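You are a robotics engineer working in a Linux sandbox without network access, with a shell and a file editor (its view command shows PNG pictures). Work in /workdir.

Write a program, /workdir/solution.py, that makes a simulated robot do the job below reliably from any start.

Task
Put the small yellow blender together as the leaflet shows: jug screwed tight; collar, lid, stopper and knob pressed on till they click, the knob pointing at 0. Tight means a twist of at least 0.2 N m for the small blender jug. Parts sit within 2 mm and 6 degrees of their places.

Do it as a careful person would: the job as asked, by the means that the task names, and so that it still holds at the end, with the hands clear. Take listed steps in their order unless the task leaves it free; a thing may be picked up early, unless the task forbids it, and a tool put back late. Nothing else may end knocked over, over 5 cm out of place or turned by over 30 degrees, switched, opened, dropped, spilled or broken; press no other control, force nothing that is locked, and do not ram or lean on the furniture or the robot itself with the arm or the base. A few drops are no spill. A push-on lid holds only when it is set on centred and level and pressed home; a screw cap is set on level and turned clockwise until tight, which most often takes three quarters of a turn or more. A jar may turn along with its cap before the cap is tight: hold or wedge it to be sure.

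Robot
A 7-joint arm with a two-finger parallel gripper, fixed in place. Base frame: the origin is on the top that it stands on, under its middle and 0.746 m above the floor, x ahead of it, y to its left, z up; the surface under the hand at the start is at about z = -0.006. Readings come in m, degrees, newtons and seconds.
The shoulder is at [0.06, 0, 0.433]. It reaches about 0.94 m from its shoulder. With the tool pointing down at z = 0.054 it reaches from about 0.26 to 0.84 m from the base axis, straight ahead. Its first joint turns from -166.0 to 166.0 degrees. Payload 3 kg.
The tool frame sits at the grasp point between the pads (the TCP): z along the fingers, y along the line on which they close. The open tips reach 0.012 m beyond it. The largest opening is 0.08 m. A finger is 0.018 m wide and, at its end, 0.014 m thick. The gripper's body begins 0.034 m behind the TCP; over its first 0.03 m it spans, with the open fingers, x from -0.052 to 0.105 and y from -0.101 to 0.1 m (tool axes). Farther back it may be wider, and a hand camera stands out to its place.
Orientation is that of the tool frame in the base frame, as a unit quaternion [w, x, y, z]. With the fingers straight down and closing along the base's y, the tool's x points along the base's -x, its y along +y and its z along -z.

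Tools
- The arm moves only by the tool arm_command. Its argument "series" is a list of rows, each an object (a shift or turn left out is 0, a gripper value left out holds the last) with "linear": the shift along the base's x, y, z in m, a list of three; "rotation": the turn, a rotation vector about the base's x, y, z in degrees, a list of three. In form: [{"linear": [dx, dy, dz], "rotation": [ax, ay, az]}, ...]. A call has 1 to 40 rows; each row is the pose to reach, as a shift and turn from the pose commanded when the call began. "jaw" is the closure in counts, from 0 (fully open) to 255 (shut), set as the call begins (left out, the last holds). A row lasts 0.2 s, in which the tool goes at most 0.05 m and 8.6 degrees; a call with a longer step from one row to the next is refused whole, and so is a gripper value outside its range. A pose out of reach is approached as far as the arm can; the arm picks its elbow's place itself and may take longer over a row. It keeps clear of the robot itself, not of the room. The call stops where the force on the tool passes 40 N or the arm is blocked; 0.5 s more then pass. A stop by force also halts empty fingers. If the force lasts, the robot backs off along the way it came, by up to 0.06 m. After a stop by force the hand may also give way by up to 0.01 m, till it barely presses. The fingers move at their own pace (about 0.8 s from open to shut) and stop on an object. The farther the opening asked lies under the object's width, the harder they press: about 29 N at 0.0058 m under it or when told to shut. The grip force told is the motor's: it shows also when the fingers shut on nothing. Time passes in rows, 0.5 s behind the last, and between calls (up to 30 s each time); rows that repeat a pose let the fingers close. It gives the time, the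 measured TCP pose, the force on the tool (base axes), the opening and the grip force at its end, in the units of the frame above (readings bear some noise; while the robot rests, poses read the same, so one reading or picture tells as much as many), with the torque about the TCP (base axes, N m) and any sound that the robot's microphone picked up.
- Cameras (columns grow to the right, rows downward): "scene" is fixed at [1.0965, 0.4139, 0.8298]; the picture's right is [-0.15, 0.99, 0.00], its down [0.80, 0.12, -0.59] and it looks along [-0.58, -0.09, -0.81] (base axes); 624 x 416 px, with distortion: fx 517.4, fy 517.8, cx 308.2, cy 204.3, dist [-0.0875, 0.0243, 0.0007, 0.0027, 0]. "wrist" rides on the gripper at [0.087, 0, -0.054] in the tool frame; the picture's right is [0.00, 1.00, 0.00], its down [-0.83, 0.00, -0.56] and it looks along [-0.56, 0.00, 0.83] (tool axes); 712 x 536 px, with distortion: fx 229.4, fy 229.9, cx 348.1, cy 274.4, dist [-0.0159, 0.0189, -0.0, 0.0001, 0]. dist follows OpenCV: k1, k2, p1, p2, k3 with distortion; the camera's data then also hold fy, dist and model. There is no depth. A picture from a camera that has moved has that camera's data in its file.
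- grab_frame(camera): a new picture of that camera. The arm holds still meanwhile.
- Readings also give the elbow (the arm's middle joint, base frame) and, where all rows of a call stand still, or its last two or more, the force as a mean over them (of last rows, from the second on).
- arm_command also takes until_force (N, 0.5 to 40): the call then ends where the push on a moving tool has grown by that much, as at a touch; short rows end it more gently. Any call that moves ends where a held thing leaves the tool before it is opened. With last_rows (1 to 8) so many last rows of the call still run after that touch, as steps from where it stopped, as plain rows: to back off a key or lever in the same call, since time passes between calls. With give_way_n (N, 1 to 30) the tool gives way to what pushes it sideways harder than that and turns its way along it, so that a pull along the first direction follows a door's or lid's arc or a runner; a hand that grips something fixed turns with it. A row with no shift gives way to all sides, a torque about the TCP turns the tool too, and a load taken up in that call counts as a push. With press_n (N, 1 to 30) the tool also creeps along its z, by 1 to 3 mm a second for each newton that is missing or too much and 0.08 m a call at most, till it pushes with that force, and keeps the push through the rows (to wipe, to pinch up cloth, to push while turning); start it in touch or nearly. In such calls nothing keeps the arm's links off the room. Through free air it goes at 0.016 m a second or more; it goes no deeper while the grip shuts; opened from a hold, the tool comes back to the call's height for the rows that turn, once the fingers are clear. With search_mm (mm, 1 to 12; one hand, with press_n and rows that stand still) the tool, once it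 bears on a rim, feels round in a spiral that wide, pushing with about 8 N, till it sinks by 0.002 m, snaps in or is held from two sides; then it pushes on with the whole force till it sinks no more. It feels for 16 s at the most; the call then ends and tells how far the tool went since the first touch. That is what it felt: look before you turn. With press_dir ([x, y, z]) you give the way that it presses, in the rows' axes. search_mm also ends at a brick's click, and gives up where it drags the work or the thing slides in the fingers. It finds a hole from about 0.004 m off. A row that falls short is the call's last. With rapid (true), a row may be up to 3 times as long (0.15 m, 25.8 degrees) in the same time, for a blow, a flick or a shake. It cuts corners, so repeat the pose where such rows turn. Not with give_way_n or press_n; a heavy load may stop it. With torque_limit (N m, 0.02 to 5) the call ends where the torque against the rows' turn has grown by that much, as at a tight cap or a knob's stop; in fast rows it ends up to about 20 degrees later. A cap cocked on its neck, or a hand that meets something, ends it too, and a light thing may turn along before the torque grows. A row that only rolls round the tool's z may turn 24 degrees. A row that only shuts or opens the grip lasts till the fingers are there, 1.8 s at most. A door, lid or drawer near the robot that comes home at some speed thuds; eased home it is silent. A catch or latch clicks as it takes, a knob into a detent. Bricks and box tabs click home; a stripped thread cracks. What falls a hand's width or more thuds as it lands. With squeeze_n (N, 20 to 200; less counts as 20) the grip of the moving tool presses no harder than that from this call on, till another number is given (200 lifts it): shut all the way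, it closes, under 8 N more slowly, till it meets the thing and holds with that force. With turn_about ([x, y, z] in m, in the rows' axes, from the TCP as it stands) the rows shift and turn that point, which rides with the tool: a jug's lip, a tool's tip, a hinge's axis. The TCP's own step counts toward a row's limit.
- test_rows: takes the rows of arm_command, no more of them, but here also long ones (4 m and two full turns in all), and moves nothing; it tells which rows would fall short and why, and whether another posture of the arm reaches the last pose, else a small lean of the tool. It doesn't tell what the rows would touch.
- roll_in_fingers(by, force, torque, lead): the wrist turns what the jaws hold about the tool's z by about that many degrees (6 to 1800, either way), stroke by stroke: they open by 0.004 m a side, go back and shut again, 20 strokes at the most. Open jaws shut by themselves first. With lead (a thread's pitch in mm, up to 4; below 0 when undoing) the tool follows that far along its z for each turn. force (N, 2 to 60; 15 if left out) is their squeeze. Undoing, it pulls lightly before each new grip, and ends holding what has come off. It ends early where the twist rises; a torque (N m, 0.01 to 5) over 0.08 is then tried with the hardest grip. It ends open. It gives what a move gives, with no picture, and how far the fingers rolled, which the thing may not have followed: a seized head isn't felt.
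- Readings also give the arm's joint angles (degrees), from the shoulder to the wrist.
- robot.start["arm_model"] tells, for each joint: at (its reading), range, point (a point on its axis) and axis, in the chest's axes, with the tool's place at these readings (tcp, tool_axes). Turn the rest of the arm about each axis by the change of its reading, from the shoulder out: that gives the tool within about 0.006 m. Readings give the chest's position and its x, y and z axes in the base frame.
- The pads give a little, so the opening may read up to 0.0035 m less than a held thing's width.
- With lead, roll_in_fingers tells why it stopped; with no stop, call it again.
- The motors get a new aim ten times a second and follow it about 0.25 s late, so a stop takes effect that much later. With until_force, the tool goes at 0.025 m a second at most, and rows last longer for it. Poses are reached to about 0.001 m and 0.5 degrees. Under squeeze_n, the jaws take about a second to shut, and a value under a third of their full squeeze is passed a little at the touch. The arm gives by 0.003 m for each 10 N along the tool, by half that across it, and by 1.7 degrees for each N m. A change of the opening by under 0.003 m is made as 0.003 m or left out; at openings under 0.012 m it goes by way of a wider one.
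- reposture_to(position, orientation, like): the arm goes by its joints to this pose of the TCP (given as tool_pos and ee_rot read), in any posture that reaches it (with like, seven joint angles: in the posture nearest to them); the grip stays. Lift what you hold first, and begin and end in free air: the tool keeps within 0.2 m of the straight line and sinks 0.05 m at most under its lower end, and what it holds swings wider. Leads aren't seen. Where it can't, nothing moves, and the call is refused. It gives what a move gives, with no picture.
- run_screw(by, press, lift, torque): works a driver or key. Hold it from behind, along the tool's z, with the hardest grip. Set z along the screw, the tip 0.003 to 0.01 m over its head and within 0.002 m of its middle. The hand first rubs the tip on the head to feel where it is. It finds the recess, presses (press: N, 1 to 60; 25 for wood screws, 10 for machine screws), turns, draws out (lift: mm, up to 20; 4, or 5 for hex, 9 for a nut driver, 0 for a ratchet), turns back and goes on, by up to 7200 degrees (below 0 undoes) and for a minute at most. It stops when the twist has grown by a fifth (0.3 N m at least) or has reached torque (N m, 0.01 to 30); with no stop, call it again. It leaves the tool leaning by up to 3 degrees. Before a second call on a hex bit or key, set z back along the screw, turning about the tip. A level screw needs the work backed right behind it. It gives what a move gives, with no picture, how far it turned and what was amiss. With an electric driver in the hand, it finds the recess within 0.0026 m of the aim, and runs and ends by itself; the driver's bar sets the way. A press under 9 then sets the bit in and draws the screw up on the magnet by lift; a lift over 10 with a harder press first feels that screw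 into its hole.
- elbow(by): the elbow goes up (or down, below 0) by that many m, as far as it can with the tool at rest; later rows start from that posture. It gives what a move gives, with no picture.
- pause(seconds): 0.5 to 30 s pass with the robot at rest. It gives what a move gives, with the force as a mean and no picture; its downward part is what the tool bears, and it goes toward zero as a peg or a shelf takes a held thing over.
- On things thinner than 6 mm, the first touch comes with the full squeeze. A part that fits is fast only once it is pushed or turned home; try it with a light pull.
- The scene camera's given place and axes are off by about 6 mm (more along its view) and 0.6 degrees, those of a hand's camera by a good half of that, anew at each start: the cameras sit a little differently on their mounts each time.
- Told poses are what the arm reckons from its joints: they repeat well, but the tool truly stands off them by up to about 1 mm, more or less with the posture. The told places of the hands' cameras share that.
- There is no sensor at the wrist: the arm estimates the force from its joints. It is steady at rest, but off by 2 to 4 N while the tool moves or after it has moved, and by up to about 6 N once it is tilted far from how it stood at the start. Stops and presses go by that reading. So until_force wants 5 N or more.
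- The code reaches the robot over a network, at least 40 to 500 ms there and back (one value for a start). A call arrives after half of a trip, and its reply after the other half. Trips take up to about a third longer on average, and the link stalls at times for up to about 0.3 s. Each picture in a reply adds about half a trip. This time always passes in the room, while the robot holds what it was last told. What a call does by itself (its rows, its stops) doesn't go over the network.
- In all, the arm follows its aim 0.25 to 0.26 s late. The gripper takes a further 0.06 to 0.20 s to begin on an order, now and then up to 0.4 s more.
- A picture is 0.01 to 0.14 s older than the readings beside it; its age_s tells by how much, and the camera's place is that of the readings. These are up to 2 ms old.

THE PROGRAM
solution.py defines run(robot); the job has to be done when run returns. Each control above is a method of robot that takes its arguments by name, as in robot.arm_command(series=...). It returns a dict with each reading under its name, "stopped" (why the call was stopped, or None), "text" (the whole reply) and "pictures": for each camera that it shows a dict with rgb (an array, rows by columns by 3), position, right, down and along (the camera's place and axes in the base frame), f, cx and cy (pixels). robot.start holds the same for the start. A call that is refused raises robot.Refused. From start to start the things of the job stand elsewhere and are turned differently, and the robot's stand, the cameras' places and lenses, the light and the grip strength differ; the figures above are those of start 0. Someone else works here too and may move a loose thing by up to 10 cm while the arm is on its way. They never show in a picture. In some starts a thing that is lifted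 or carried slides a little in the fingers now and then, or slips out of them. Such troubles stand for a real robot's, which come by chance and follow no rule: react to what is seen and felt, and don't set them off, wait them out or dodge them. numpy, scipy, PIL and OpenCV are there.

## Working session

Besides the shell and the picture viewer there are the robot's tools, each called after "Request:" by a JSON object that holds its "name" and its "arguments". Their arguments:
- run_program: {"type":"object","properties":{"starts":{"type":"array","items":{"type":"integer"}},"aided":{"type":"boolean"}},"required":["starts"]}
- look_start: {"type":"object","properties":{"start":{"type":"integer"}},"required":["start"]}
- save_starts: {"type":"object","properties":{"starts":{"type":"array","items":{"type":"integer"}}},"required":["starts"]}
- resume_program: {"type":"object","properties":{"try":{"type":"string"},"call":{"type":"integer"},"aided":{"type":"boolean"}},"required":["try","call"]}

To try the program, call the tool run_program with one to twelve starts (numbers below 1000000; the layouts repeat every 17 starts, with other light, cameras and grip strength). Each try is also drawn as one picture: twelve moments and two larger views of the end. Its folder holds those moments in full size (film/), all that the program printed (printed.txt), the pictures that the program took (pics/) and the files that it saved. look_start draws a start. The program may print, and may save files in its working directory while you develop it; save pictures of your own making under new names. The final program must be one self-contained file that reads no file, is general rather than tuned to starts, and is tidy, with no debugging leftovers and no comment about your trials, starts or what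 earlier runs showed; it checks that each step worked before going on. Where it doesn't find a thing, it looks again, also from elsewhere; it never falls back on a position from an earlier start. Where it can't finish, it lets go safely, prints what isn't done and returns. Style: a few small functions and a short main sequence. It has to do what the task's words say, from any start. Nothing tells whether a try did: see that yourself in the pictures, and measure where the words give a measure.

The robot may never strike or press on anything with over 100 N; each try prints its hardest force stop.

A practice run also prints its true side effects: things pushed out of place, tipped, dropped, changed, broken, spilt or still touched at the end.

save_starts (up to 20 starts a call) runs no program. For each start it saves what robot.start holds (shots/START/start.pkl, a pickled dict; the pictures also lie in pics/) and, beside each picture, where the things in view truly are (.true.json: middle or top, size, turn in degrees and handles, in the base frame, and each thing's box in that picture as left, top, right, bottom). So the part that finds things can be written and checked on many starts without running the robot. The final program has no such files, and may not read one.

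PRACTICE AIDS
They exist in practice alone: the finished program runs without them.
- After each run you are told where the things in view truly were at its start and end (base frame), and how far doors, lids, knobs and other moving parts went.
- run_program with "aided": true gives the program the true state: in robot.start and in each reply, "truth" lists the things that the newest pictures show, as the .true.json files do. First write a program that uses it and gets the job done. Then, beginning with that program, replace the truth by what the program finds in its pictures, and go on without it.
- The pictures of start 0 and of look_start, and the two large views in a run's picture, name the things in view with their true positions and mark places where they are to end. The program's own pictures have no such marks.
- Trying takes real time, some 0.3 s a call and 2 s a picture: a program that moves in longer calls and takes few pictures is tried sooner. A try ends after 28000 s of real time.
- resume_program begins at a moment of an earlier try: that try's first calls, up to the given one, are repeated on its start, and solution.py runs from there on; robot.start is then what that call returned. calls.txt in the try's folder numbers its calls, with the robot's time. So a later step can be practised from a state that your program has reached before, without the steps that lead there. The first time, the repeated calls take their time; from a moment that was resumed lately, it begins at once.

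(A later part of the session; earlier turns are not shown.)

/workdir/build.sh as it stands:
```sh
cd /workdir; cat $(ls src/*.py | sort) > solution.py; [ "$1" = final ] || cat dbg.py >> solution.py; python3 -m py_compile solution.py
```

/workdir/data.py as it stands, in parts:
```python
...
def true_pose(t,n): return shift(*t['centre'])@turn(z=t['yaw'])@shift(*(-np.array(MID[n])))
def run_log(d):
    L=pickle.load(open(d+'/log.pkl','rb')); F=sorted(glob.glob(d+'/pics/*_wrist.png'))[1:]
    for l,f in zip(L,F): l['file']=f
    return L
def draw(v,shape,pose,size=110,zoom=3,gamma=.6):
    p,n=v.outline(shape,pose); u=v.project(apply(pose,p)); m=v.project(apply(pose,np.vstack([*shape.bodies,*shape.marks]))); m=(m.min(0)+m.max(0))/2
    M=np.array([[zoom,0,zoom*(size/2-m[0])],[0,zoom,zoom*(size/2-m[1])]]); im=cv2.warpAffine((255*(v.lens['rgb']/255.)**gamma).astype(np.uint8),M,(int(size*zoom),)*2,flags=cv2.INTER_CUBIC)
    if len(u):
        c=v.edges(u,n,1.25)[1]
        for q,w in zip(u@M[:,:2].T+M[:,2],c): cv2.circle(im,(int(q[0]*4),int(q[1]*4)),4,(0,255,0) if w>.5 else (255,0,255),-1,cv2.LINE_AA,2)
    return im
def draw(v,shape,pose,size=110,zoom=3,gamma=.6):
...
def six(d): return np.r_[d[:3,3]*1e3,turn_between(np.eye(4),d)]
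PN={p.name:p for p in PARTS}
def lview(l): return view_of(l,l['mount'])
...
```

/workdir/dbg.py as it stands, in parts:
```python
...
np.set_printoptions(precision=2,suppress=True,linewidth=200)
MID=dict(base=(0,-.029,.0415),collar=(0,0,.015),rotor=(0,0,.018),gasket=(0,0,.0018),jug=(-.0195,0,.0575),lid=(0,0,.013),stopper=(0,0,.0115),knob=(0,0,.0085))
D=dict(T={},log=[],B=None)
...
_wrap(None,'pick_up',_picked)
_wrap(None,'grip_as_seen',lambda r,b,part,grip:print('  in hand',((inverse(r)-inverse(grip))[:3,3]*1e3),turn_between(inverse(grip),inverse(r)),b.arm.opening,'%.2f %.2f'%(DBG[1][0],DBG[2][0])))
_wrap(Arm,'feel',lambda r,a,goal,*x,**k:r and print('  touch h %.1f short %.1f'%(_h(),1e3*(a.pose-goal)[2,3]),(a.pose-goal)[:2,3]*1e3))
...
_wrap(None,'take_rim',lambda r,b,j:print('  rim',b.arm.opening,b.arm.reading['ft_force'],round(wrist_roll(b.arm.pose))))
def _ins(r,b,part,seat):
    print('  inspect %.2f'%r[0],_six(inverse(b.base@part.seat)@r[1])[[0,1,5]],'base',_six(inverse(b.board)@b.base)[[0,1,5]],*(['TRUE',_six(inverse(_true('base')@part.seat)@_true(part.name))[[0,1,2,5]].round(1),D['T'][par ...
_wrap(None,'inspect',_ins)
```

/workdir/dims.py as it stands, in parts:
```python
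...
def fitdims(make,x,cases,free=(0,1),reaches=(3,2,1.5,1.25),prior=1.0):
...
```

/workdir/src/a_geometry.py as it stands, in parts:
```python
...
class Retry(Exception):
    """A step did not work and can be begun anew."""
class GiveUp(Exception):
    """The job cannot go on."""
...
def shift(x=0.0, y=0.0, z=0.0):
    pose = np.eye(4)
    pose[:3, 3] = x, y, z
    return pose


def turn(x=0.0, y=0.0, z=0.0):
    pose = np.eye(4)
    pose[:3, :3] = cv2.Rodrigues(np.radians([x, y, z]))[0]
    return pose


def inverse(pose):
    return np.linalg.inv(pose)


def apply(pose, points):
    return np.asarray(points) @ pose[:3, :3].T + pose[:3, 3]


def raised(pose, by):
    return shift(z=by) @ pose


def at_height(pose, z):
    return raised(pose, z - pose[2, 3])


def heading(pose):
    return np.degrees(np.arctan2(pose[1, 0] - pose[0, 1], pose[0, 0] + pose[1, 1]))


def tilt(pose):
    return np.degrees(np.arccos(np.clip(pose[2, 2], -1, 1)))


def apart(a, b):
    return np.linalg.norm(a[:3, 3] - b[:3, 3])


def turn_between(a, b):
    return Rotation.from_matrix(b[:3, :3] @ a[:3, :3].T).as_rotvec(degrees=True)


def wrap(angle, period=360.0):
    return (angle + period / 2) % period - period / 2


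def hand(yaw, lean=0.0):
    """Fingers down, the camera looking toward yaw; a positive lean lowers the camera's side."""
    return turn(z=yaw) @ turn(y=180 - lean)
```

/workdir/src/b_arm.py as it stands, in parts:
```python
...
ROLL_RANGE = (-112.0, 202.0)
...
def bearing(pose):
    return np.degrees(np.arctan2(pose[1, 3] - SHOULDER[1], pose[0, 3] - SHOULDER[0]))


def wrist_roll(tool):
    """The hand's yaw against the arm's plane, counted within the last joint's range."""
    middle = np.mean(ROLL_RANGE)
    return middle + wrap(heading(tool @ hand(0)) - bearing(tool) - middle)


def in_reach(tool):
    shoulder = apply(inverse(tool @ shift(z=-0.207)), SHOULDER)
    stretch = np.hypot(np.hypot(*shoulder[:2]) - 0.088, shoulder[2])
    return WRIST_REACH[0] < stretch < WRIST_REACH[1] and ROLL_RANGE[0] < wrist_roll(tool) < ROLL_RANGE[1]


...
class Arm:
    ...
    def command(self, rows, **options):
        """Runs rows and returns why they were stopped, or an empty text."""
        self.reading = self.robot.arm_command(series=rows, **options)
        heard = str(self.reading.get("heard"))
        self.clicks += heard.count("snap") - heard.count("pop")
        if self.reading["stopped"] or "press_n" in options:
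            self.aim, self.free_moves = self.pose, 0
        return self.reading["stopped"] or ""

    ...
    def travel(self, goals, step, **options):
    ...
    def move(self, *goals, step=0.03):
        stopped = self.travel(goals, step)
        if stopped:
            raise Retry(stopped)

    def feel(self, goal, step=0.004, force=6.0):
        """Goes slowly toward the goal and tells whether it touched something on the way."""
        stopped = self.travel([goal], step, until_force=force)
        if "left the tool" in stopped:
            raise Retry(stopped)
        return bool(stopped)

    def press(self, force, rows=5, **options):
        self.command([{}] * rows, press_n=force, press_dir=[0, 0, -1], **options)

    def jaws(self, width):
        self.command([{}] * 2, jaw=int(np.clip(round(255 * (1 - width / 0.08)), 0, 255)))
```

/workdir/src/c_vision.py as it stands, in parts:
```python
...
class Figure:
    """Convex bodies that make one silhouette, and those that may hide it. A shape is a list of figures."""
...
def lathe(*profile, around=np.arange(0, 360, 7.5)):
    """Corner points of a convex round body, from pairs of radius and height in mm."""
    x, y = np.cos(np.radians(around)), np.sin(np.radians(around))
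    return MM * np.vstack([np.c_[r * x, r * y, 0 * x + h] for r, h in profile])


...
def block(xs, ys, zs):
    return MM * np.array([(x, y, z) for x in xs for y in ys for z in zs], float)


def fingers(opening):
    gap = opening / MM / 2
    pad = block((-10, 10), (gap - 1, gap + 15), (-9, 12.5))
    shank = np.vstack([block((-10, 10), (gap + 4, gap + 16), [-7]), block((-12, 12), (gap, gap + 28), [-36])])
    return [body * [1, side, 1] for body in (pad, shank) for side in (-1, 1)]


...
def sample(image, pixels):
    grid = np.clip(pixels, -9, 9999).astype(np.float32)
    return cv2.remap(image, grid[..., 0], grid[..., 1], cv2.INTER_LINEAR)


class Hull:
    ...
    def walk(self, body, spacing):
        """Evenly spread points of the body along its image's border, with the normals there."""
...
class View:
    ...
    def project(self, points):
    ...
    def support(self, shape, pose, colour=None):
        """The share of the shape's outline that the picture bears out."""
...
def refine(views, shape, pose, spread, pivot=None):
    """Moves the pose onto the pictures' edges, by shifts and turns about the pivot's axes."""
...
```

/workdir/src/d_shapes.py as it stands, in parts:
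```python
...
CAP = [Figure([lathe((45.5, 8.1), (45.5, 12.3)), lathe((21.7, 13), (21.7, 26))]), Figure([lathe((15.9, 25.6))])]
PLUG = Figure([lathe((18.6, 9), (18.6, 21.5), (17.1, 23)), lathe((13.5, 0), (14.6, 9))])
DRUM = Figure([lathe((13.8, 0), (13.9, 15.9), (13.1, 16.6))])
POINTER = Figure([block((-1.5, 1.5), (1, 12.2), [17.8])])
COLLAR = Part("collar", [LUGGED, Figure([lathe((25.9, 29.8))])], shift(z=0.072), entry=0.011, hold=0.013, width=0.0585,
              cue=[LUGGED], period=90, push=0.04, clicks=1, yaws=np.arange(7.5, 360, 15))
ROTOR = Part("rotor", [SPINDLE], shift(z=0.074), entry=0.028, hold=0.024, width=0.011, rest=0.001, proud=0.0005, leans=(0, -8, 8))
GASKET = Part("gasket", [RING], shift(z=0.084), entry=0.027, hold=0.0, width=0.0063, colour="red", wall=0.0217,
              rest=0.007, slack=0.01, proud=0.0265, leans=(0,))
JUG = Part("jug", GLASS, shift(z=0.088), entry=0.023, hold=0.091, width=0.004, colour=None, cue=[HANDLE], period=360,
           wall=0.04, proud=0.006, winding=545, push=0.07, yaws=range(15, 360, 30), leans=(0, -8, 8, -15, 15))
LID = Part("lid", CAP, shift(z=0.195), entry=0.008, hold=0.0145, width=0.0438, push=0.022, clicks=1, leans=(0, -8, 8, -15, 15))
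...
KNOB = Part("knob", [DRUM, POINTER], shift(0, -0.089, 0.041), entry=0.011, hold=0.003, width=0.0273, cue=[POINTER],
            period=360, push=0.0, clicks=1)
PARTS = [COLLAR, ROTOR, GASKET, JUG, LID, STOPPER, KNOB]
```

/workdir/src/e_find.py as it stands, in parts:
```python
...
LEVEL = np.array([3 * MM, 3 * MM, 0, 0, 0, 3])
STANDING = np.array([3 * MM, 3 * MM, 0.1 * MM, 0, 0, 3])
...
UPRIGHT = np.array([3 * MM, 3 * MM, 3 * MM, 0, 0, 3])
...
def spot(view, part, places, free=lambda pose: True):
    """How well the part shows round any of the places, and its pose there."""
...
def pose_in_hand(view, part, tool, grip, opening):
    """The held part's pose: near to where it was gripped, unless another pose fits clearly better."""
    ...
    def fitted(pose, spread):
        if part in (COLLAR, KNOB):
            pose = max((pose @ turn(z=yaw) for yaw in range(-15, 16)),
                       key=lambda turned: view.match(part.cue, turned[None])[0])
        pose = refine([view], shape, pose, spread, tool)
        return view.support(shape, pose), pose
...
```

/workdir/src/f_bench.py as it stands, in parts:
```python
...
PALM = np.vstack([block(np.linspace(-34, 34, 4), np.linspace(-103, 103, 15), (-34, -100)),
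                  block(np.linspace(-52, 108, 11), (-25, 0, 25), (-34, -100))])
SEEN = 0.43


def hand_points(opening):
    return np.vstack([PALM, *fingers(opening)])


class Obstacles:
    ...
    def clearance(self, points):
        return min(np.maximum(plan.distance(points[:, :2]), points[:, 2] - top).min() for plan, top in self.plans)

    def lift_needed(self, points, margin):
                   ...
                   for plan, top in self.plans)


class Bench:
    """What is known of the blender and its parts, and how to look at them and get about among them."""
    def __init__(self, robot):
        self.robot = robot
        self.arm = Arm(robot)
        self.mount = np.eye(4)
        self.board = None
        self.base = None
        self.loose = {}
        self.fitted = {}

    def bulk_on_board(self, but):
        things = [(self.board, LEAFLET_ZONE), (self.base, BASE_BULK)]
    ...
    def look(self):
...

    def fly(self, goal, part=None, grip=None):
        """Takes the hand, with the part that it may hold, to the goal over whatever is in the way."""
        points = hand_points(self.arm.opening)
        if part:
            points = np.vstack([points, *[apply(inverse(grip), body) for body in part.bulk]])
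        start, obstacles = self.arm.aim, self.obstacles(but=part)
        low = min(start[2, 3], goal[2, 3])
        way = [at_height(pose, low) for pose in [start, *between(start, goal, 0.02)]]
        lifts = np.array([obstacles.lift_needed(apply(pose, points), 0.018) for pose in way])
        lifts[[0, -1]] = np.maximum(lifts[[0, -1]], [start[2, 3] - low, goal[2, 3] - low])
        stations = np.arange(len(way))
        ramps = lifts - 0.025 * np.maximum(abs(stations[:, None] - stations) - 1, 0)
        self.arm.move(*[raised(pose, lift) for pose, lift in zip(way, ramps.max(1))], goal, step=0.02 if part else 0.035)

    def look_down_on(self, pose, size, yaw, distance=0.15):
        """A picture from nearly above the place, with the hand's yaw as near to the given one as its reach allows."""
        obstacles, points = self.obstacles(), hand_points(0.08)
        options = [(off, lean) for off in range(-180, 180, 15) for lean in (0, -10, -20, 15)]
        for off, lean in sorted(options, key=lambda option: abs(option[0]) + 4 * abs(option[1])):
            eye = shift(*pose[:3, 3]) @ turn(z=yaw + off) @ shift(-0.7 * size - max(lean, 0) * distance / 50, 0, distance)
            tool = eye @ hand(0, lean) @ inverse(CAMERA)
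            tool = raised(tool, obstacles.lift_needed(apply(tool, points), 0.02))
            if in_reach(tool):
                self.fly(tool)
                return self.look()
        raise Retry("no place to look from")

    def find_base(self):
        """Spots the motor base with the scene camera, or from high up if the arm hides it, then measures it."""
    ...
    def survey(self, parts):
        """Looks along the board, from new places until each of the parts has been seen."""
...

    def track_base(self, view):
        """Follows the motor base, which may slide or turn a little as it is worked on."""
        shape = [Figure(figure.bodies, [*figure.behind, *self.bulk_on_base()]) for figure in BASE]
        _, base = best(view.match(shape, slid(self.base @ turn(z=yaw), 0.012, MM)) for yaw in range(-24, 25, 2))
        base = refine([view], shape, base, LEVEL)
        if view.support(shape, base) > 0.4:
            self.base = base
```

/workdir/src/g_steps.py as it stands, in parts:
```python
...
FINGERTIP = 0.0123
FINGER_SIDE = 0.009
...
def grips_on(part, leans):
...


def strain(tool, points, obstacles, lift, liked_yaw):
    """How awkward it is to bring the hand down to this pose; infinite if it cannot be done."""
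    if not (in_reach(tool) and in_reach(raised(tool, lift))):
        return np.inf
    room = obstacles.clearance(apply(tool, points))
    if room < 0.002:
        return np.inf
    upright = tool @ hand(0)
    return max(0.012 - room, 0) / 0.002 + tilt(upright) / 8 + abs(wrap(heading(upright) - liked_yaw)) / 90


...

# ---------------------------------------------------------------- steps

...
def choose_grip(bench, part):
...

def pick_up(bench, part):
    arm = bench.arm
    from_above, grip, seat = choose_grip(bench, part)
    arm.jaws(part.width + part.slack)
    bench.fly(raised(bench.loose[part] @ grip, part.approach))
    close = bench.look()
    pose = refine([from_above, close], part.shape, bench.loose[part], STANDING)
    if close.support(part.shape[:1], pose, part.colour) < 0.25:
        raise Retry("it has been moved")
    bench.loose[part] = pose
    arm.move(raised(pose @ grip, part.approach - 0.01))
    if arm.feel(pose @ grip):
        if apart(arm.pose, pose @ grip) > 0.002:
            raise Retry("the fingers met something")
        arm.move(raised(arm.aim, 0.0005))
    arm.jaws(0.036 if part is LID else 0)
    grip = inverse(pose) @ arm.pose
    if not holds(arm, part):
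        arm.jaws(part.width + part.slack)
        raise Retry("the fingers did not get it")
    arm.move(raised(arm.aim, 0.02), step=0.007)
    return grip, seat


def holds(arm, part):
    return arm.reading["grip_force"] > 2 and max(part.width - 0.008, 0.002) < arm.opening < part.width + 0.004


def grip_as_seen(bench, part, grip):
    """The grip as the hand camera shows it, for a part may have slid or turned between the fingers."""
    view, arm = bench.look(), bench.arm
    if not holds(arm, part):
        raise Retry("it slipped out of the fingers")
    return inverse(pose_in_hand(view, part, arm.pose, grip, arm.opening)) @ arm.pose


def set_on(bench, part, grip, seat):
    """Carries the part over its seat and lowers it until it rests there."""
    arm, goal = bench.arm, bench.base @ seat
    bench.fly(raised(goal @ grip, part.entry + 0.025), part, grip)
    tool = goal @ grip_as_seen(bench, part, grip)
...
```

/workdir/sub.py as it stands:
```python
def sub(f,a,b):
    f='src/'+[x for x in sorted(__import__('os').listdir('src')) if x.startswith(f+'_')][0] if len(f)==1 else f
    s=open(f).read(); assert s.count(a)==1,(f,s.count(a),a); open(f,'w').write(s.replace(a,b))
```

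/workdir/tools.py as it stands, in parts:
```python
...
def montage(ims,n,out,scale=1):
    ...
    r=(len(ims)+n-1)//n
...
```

```bash
cd /workdir && python3 - <<'E'
from sub import sub
sub('e','''def pin_down(view, part, pose):
    if part.cue:
''','''def along_pointer(view, knob):
    """The knob's pose, turned so that its y axis runs along the bright bar on its top."""
    bars = np.array([apply(knob @ turn(z=yaw), block([0], range(4, 12), [17.8])) for yaw in range(360)])
    brightness = sample(view.tones, view.project(bars))[..., 0].mean(1)
    return knob @ turn(z=gaussian_filter1d(brightness, 6, mode="wrap").argmax())


def pin_down(view, part, pose):
    if part is KNOB:
        pose = along_pointer(view, refine([view], [DRUM], pose, LEVEL))
    elif part.cue:
''')
sub('c','''    def walk(self, body, spacing):''','''    def walk(self, body, spacing, least):''')
sub('c','way[-1] / spacing, 8, 150)','way[-1] / spacing, least, 150)')
sub('c','''            walks = [hull.walk(body, spacing) for hull, body in zip(hulls, figure.bodies)]''','''            least = max(8, 20 // len(figure.bodies))
            walks = [hull.walk(body, spacing, least) for hull, body in zip(hulls, figure.bodies)]''')
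sub('d','width=0.0273, cue=[POINTER],\n            period','width=0.0273,\n            period')
sub('e','if part in (COLLAR, KNOB):','if part is COLLAR:')
E
cat > t12.py <<'E'
from data import *
import os
for r in sorted(glob.glob('runs/01[679]*')):
  out=[]
  for i,l in enumerate(run_log(r)):
    if 'knob' not in l['truth'] or l['base'] is None or i<6 or l['tag']=='grip_as_seen': continue
    v=lview(l); T=at_height(true_pose(l['truth']['knob'],'knob'),l['board'][2,3])
    if apart(T,v.frame)>.3: continue
    s,p=spot(v,KNOB,[T@turn(z=100)])
    if p is not None: out.append('%s d%.2f s%.2f %.0f'%(l['tag'][:4],apart(T,v.frame),s,wrap(heading(p)-heading(T))))
  print(r[5:],out)
E
python3 t12.py
```

```text
016_start1 ['surv d0.29 s0.75 0', 'loca d0.30 s0.61 -0', 'pick d0.23 s0.60 -0', 'loca d0.28 s0.53 -2', 'surv d0.29 s0.72 0', 'loca d0.28 s0.55 -2', 'surv d0.29 s0.75 -0', 'loca d0.28 s0.56 -2', 'surv d0.29 s0.75 -0', 'loca d0.28 s0.55 -2']
016_start11 ['surv d0.29 s0.75 1', 'loca d0.29 s0.60 1', 'pick d0.23 s0.60 1', 'loca d0.28 s0.55 -1', 'pick d0.16 s0.42 0', 'pick d0.16 s0.41 -0', 'pick d0.16 s0.39 -1', 'pick d0.16 s0.40 -1', 'pick d0.16 s0.40 -0']
016_start12 ['surv d0.30 s0.95 1', 'pick d0.23 s0.63 -0', 'surv d0.30 s0.96 1', 'surv d0.30 s0.95 1', 'surv d0.30 s0.95 1']
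016_start4 ['surv d0.29 s0.80 1', 'loca d0.30 s0.63 2', 'pick d0.23 s0.61 2', 'loca d0.28 s0.47 -6', 'surv d0.30 s0.80 1', 'loca d0.28 s0.49 -5', 'surv d0.30 s0.81 2', 'loca d0.28 s0.49 -6', 'surv d0.29 s0.80 1', 'loca d0.28 s0.47 -6']
017_start0 ['surv d0.30 s0.83 1', 'pick d0.23 s0.63 1', 'loca d0.28 s0.56 -1', 'pick d0.17 s0.46 0']
017_start1 ['surv d0.29 s0.75 -0', 'loca d0.30 s0.60 0', 'pick d0.23 s0.61 -0', 'loca d0.28 s0.57 -2', 'pick d0.17 s0.41 -2']
017_start7 ['surv d0.29 s0.71 1', 'pick d0.28 s0.55 1']
019_start0 ['surv d0.30 s0.83 1', 'pick d0.28 s0.54 1', 'loca d0.28 s0.59 -1', 'pick d0.17 s0.28 -1', 'pick d0.11 s0.84 1', 'loca d0.27 s0.71 0', 'pick d0.14 s0.35 1']
019_start11 ['surv d0.29 s0.74 1', 'loca d0.29 s0.58 1', 'pick d0.27 s0.53 2', 'loca d0.28 s0.56 -1', 'pick d0.16 s0.39 -0', 'pick d0.11 s0.86 1', 'pick d0.13 s0.54 1']
019_start7 ['surv d0.29 s0.76 1', 'pick d0.28 s0.53 1', 'loca d0.27 s0.57 -0', 'pick d0.17 s0.40 -0', 'pick d0.17 s0.37 -1', 'surv d0.29 s0.74 1', 'loca d0.22 s0.55 1', 'pick d0.19 s0.58 0', 'loca d0.27 s0.61 1', 'pick d0.19 s0.58 0', 'loca d0.27 s0.60 1', 'pick d0.19 s0.62 0']
```

```bash
cd /workdir && cat dims.py; cat > t13.py <<'E'
from data import *
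ims=[]
for n,shape in(('knob',[DRUM,POINTER]),('stopper',[PLUG])):
 k=0
 for r in ['runs/019_start11','runs/016_start11']:
  for i,l in enumerate(run_log(r)):
    if n not in l['truth'] or l['base'] is None or i<6: continue
    v=lview(l); T=at_height(true_pose(l['truth'][n],n),l['board'][2,3])
    if l['tag']=='grip_as_seen':
        if l['part']==n: ims.append(draw(v,shape,l['tool']@inverse(l['grip']),None,300,.6)); print(six(inverse(l['tool']@inverse(l['grip']))@true_pose(l['truth'][n],n)))
        continue
    if apart(T,v.frame)>.2 or k>=4: continue
    s,p=spot(v,PN[n],[T])
    if p is not None: ims.append(draw(v,shape,p,None,300,.6)); k+=1; print(n,l['tag'],s,six(inverse(T)@p)[:3])
montage(ims,5,'v/a.png')
E
python3 t13.py
```

```text
from data import *
CAL=pickle.load(open('cal.pkl','rb'))
def dist(v,shape,pose,q,nq):
    p,n=v.outline(shape,pose,1.5); u=v.project(apply(pose,p))
    k=(((q[:,None]-u)**2).sum(2)+20*((nq[:,None]-n)**2).sum(2)).argmin(1)
    return ((q-u[k])*(n[k]+nq)/2).sum(1)
def fitdims(make,x,cases,free=(0,1),reaches=(3,2,1.5,1.25),prior=1.0):
    "cases: list of [views,pose]"
    x=np.array(x,float); x0=x.copy()
    for reach in reaches:
        rows=[];res=[];W=[]
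        for ci,c in enumerate(cases):
            for v in c[0]:
                S=make(*x); p,n=v.outline(S,c[1])
                if len(p)<10: continue
                u=v.project(apply(c[1],p)); o,w=v.edges(u,n,reach); J=np.zeros((len(p),len(x)+len(free)*len(cases)))
                for i in range(len(x)):
                    e=np.eye(len(x))[i]*.25; J[:,i]=np.clip((dist(v,make(*(x-e)),c[1],u,n)-dist(v,make(*(x+e)),c[1],u,n))/.5,-6,6)
                for j,f in enumerate(free):
                    e=np.eye(6)[f]*(1e-4 if f<3 else .1); J[:,len(x)+len(free)*ci+j]=((v.project(apply(c[1]@twist(e),p))-u)*n).sum(1)*10
                rows.append(J);res.append(o);W.append(w)
        J=np.vstack(rows);r=np.concatenate(res);W=np.concatenate(W); d=np.zeros(J.shape[1])
        for it in range(8):
            w=W**2/(1+((r-J@d)/(reach/4))**2); H=J.T@(w[:,None]*J)+np.eye(len(d))/prior**2
            d=np.linalg.solve(H,J.T@(w*r)-np.r_[x-x0,np.zeros(len(d)-len(x))]/prior**2)
        x+=d[:len(x)]
        for ci,c in enumerate(cases):
            e=np.zeros(6); e[list(free)]=d[len(x)+len(free)*ci:][:len(free)]; e[:3]*=1e-3; c[1]=c[1]@twist(e)
    print(x,'med',np.median(abs(r-J@d)[W>.5]).round(2),'clear',W.mean().round(2))
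    return x
knob pick_up 0.38906512 [-0.03  0.3   0.  ]
knob pick_up 0.85712063 [-0.28  0.12  0.  ]
knob pick_up 0.54176784 [-0.39  0.2   0.  ]
knob pick_up 0.4245615 [0.85 0.17 0.  ]
stopper draw_lid_nearer 0.99443126 [-0.07 -0.22  0.  ]
stopper pick_up 0.7316301 [-1.06  0.69  0.  ]
stopper locate 0.96610236 [-0.36 -0.08  0.  ]
stopper pick_up 0.8012187 [-0.61 -0.14  0.  ]
[ 0.08 -0.55 -0.03 -0.02 -0.11 -6.91]
```

View /workdir/v/a.png

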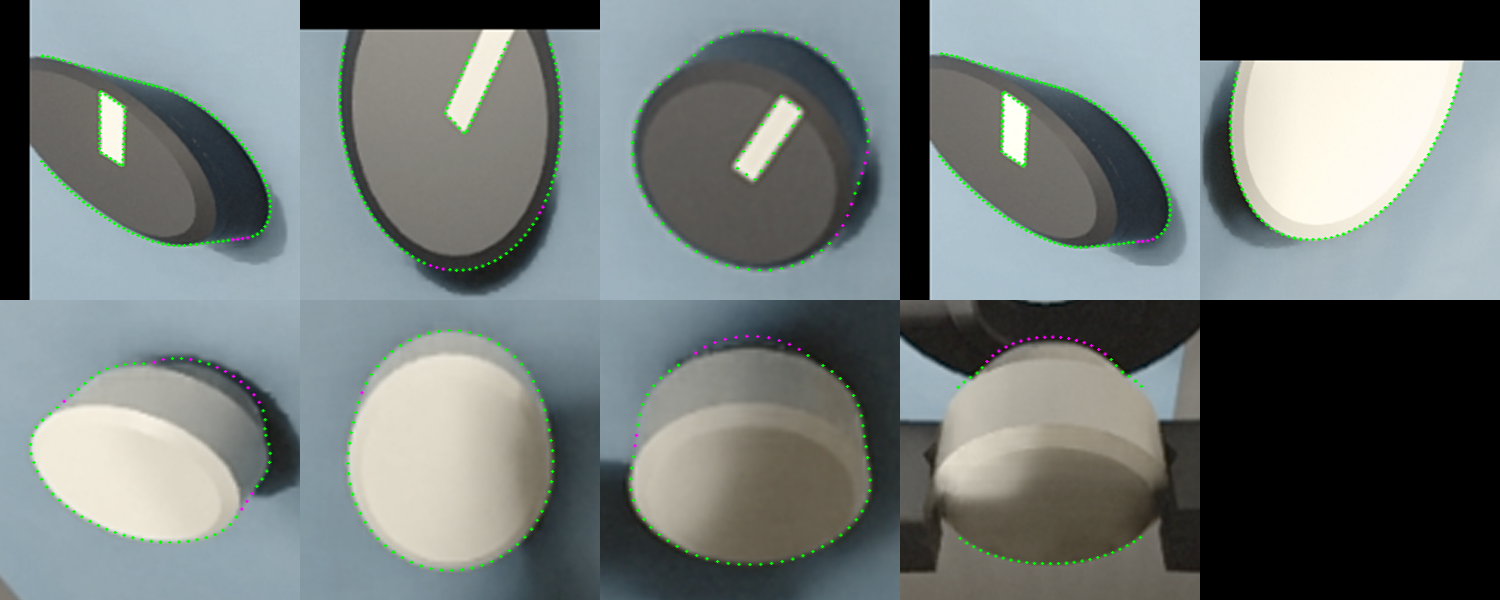

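```bash
cd /workdir && cat > t14.py <<'E'
from dims import *
cases=[]
for r in ['runs/019_start11','runs/019_start0']:
  for l in run_log(r):
    if l['tag']=='grip_as_seen' and l['part']=='stopper': cases.append([[lview(l)],l['tool']@inverse(l['grip'])])
n=len(cases)
for r in sorted(glob.glob('runs/01[679]*')):
    V=[]
    for i,l in enumerate(run_log(r)):
        if i<6 or 'stopper' not in l['truth'] or l['tag']=='grip_as_seen': continue
        T=at_height(true_pose(l['truth']['stopper'],'stopper'),l['board'][2,3]); v=lview(l)
        if apart(T,v.frame)<.2 and (not V or apart(T,T0)<1e-4) and len(V)<5: V.append(v); T0=T
    if len(V)>2: cases.append([V,T0])
mk=lambda R,h0,h1,r1,H,rp,hp,rq:[Figure([lathe((R,h0),(R,h1),(r1,H)),lathe((rp,0),(rq,hp),(rq,9))])]
x=fitdims(mk,[18.5,8.5,21.5,17.1,23,12.3,1.8,14],cases)
montage([draw(c[0][-1],mk(*x),c[1],None,330,.6) for c in cases[:4]],4,'v/a.png')
E
python3 t14.py
```

```text
[18.58  9.   20.99 16.01 23.15 13.16  1.79 14.19] med 0.16 clear 0.86
```

View /workdir/v/a.png

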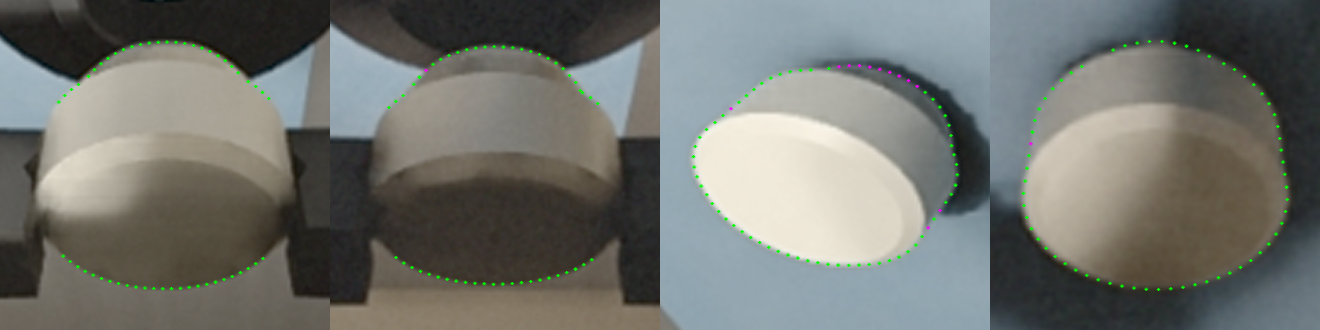

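```bash
cd /workdir && python3 - <<'E'
from sub import sub
sub('d','lathe((18.6, 9), (18.6, 21.5), (17.1, 23)), lathe((13.5, 0), (14.6, 9))','lathe((18.6, 9), (18.6, 21), (16, 23.1)), lathe((13.1, 0), (14.2, 1.8), (14.2, 9))')
sub('b','''        self.reading = self.robot.arm_command(series=rows, **options)
''','''        try:
            self.reading = self.robot.arm_command(series=rows, **options)
        except self.robot.Refused as refusal:
            raise Retry(refusal) from refusal
''')
sub('f','''                  block(np.linspace(-52, 108, 11), (-25, 0, 25), (-34, -100))])
SEEN = 0.43


def hand_points(opening):
    return np.vstack([PALM, *fingers(opening)])
''','''                  block(np.linspace(-52, 108, 11), (-25, 0, 25), (-34, -100)),
                  lathe((55, -105), (55, -160), around=range(0, 360, 30))])
WRIST = np.vstack([block([x], np.linspace(-60, 130, 7), [z])
                   for x, z in ((47, -166), (88, -149), (129, -166), (190, -215))])
SEEN = 0.43


def hand_points(opening):
    return np.vstack([PALM, *fingers(opening)])


def with_wrist(tool, points):
    """Points of the hand in the base frame, and those of the wrist, which stands out toward the elbow."""
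    x, y, _ = (turn(z=bearing(tool))[:3, :3] @ [-0.65, 0, 0.76]) @ tool[:3, :3]
    return np.vstack([apply(tool, points), apply(tool @ turn(z=np.degrees(np.arctan2(y, x))), WRIST)])
''')
sub('f','obstacles.lift_needed(apply(pose, points), 0.018)','obstacles.lift_needed(with_wrist(pose, points), 0.018)')
sub('f','obstacles.lift_needed(apply(tool, points), 0.02)','obstacles.lift_needed(with_wrist(tool, points), 0.02)')
sub('f','''        self.fitted = {}
''','''        self.fitted = {}
        self.barred = []
''')
s=open('src/g_steps.py').read()
a=s.index('def strain'); b=s.index('# ---------------------------------------------------------------- steps')
s=s[:a]+'''def strain(bench, tool, points, obstacles, lift, liked_yaw):
    """How awkward it is to bring the hand down to this pose; infinite if it cannot be done."""
    if not (in_reach(tool) and in_reach(raised(tool, lift))):
        return np.inf
    room = obstacles.clearance(with_wrist(tool, points))
    if room < 0.002:
        return np.inf
    failed = sum(apart(tool, other) < 0.02 and np.linalg.norm(turn_between(tool, other)) < 40 for other in bench.barred)
    upright = tool @ hand(0)
    return (max(0.012 - room, 0) / 0.002 + tilt(upright) / 8 + abs(wrap(heading(upright) - liked_yaw)) / 90
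            + 3 * failed)


def plan(bench, part):
    """The grip, and the part's pose on the base, that suit both taking it and setting it on."""
    obstacles, points = bench.obstacles(but=part), hand_points(part.width + part.slack)
    seats = [part.seat @ turn(z=yaw + part.winding) for yaw in np.arange(0, 360, part.period)]
    yaw, choice, least = heading(bench.board), None, np.inf
    for grip in grips_on(part, part.leans):
        taking = strain(bench, bench.loose[part] @ grip, points, obstacles, part.approach, yaw)
        for seat in seats if taking < least else []:
            setting = strain(bench, bench.base @ seat @ grip, PALM, obstacles, part.entry + 0.02,
                             yaw + 170 * (part is JUG))
            if taking + setting < least:
                choice, least = (grip, seat), taking + setting
    return choice


'''+s[b:]
a=s.index('def pick_up')
s=s[:a]+'''def pick_up(bench, part):
    arm = bench.arm
    from_above, grip, seat = choose_grip(bench, part)
    arm.jaws(part.width + part.slack)
    bench.fly(raised(bench.loose[part] @ grip, part.approach))
    close = bench.look()
    pose = refine([from_above, close], part.shape, bench.loose[part], STANDING)
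    if close.support(part.shape[:1], pose) < 0.2:
        raise Retry("it has been moved")
    bench.loose[part] = pose
    arm.move(raised(pose @ grip, part.approach - 0.01))
    if arm.feel(pose @ grip):
        if apart(arm.pose, pose @ grip) > 0.002:
            bench.barred.append(pose @ grip)
            raise Retry("the hand met something")
        arm.move(raised(arm.aim, 0.0005))
    arm.jaws(0.034 if part is LID else 0)
    grip = inverse(pose) @ arm.pose
    if not holds(arm, part):
        arm.jaws(part.width + part.slack)
        raise Retry("the fingers did not get it")
    return grip, seat


def holds(arm, part):
    least = 0.034 if part is LID else max(part.width - 0.008, 0.002)
    return arm.reading["grip_force"] > 1 and least < arm.opening < part.width + 0.004


def grip_as_seen(bench, part, grip):
    """The grip as the hand camera shows it, for a part may have slid or turned between the fingers."""
    view, arm = bench.look(), bench.arm
    if not holds(arm, part):
        raise Retry("it slipped out of the fingers")
    return inverse(pose_in_hand(view, part, arm.pose, grip, arm.opening)) @ arm.pose


def set_on(bench, part, grip, seat):
    """Carries the part over its seat and lowers it until it rests there."""
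    arm, goal = bench.arm, bench.base @ seat
    arm.move(raised(arm.aim, 0.02), step=0.007)
    for search in (False, False, True):
        bench.fly(raised(goal @ grip, part.entry + 0.025), part, grip)
        tool = goal @ grip_as_seen(bench, part, grip)
        landing = tool[2, 3] + part.proud
        touched = (arm.feel(raised(tool, part.entry + 0.004), 0.005, 8)
                   or arm.feel(at_height(tool, landing - 0.005), 0.0012, 5))
        if search and arm.pose[2, 3] > landing + 0.002:
            arm.press(8, search_mm=3)
        if touched and arm.pose[2, 3] < landing + 0.002:
            return
    raise Retry("it did not go into its seat")


def let_go(arm, part):
    arm.jaws(max(arm.opening, part.width) + (0.006 if part in (ROTOR, GASKET) else 0.014))
    arm.move(raised(arm.aim, part.approach), step=0.01)


def put_back(bench, part, grip):
    arm, tool = bench.arm, bench.loose[part] @ grip
    try:
        bench.fly(raised(tool, 0.03), part, grip)
    finally:
        if holds(arm, part):
            arm.feel(at_height(arm.aim, tool[2, 3] - 0.003), 0.003)
            let_go(arm, part)


def bring(bench, part):
    """Takes the part to its seat. If that fails, it is put back, or is looked for where the hand lost it."""
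    arm = bench.arm
    grip, seat = pick_up(bench, part)
    try:
        set_on(bench, part, grip, seat)
    except Retry:
        if holds(arm, part):
            put_back(bench, part, grip)
        else:
            bench.lost(part, arm.pose @ inverse(grip))
        raise
    bench.fitted[part] = seat
    del bench.loose[part]
    let_go(arm, part)


def press_home(bench, part):
    """Presses on the part's top with the fingertips until every catch that is open has clicked."""
    arm = bench.arm
    tool = hand(heading(arm.aim @ hand(0))) if part is not KNOB else hand(heading(bench.base) + 90, 20)
    tool[:3, 3] = apply(bench.base @ part.seat, [0, 0, part.height])
    tool = tool @ shift(FINGER_SIDE * (part is KNOB), 0, -FINGERTIP)
    due = sum(other.clicks for other in bench.fitted)
    arm.jaws(part.push)
    bench.fly(raised(tool, 0.02))
    arm.feel(raised(tool, -0.004), 0.002)
    for force in (14, 22, 30, 30):
        arm.press(force)
        if arm.clicks >= due:
            break
    proud = (arm.pose - tool)[2, 3]
    arm.move(raised(arm.aim, 0.025), step=0.01)
    print('   proud %.1f' % (proud * 1e3), arm.clicks, due)
    if arm.clicks < due:
        raise Retry("it did not click")


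def jug_on_base(bench):
    """Looks down on the jug in the collar and returns its pose."""
    seat = bench.base @ bench.fitted[JUG]
    side = heading(bench.board) + 150
    view = bench.look_down_on(raised(seat, JUG.height), JUG.radius, side + wrap(heading(seat) + 90 - side, 180))
    bench.track_base(view)
    score, jug = spot(view, JUG, [raised(bench.base @ JUG.seat, lift) for lift in (0, 0.003, 0.006)])
    if score < SEEN:
        bench.lost(JUG, seat)
        raise Retry("it does not stand in the collar")
    jug = shift(*refine([view], JUG.shape, jug, UPRIGHT)[:3, 3]) @ turn(z=heading(jug))
    bench.centre_on(jug)
    bench.fitted[JUG] = inverse(bench.base) @ jug
    return jug


def take_rim(bench, jug):
    """Pinches the jug's rim where the wrist has the longest way to turn."""
    arm = bench.arm
    tool = max((jug @ grip for grip in grips_on(JUG, [0])), key=lambda pose: (in_reach(pose), wrist_roll(pose)))
    arm.jaws(JUG.width + JUG.slack)
    bench.fly(raised(tool, JUG.approach))
    if arm.feel(tool):
        raise Retry("the fingers met its rim")
    arm.jaws(0)


def turn_jug(arm, axis, angle, rows, **options):
    """Turns the held jug clockwise and returns the twist against that, in N m."""
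    series = [{"rotation": [0, 0, -angle * min(row / rows, 1)]} for row in range(1, rows + 3)]
    arm.command(series, turn_about=[*(axis - arm.pose[:3, 3])[:2], 0], press_n=3, press_dir=[0, 0, -1], **options)
    return (np.cross(arm.pose[:3, 3] - axis, arm.reading["ft_force"]) + arm.reading["torque"])[2]


def screw_tight(bench):
    """Runs the jug down its thread in long strokes, then tightens it in small steps."""
    arm = bench.arm
    jug = jug_on_base(bench)
    for _ in range(8):
        base = bench.base
        take_rim(bench, jug)
        start, twists = wrist_roll(arm.pose) + bearing(arm.pose) + bench.wound, [0, 0]
        end = max(JUG.winding + 10, bench.wound + 20)
        while np.mean(twists[-2:]) < TIGHT and bench.wound < end and wrist_roll(arm.pose) > ROLL_RANGE[0] + 12:
            free = min(JUG.winding - 25 - bench.wound, wrist_roll(arm.pose) - ROLL_RANGE[0] - 8, 140)
            if free > 10:
                twists.append(turn_jug(arm, jug[:3, 3], free, int(free / 6) + 1, torque_limit=0.5))
            else:
                twists.append(turn_jug(arm, jug[:3, 3], 3.5, 2))
            bench.wound = start - wrist_roll(arm.pose) - bearing(arm.pose)
        let_go(arm, JUG)
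        bench.fitted[JUG] = JUG.seat @ turn(z=JUG.winding - bench.wound)
        jug = jug_on_base(bench)
        print('   stroke', round(bench.wound), np.array(twists[2:]))
        if np.mean(twists[-2:]) >= TIGHT or wrap(heading(base) - heading(bench.base)) > 3:
            return
    raise GiveUp("the jug does not get tight")


TIGHT = 0.48


def look_at_seat(bench, part):
    """How well the part shows in its seat, and its pose there."""
    if part is KNOB:
        bench.fly(bench.base @ shift(0, -0.11, 0.12) @ hand(90, 15))
        view = bench.look()
    else:
        top = raised(bench.base @ part.seat, part.height)
        view = bench.look_down_on(top, max(part.radius, 0.03), heading(bench.board), 0.13)
    bench.track_base(view)
    return spot(view, part, [bench.base @ part.seat])


def inspect(bench, part):
    score, pose = look_at_seat(bench, part)
    if part in (JUG, LID) and score > SEEN:
        bench.centre_on(pose)
    return score, pose


def fit(bench, part):
    for _ in range(6):
        try:
            if part is KNOB:
                look_at_seat(bench, part)
            if part not in bench.fitted:
                bring(bench, part)
            if part is JUG:
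                screw_tight(bench)
            if part.push is not None:
                press_home(bench, part)
            inspect(bench, part)
            return
        except Retry as trouble:
            print(f"The {part.name}: {trouble}")
            bench.arm.move(raised(bench.arm.aim, 0.04))
    raise GiveUp(f"the {part.name} would not go on")


def withdraw(arm):
    arm.travel([at_height(arm.aim, max(arm.aim[2, 3], 0.34))], 0.03)
    arm.jaws(0.08)


def run(robot):
    bench, left = Bench(robot), list(PARTS)
    try:
        bench.find_base()
        bench.survey(PARTS)
        for part in PARTS:
            fit(bench, part)
            left.remove(part)
    except (GiveUp, Retry) as trouble:
        print(f"Not done: {', '.join(part.name for part in left)} ({trouble})")
    withdraw(bench.arm)


'''
open('src/g_steps.py','w').write(s)
sub('f','''        self.barred = []
''','''        self.barred = []
        self.wound = 0.0
''')
sub('f','''    def track_base(''','''    def lost(self, part, pose):
        self.fitted.pop(part, None)
        self.loose[part] = shift(*pose[:2, 3], self.board[2, 3])

    def centre_on(self, pose):
        self.base = shift(*(pose - self.base)[:2, 3]) @ self.base

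    def track_base(''')
sub('dbg.py',"MID=dict(","""_print=print
def print(*a):
    _print(*a,file=open('debug.txt','a'))
    if str(a[0]).startswith(('The ','Not ')): _print(str(a[0])[:75])
MID=dict(""")
sub('dbg.py',"def _ins(r,b,part,seat):\n","def _ins(r,b,part):\n    if r[1] is None: return print('  inspect none')\n")
sub('dbg.py',"'%.2f %.2f'%(DBG[1][0],DBG[2][0])))","'%.2f %.2f'%(DBG[1][0],DBG[2][0]),*(['TRUE',((np.array(D['T'][part.name]['centre'])-apply(b.arm.pose@inverse(grip),MID[part.name]))@b.arm.pose[:3,:3]*1e3).round(1),D['T'][part.name]['tilt']] if part.name in D['T'] else [])))")
E
bash build.sh
```

```text
(no output)
```

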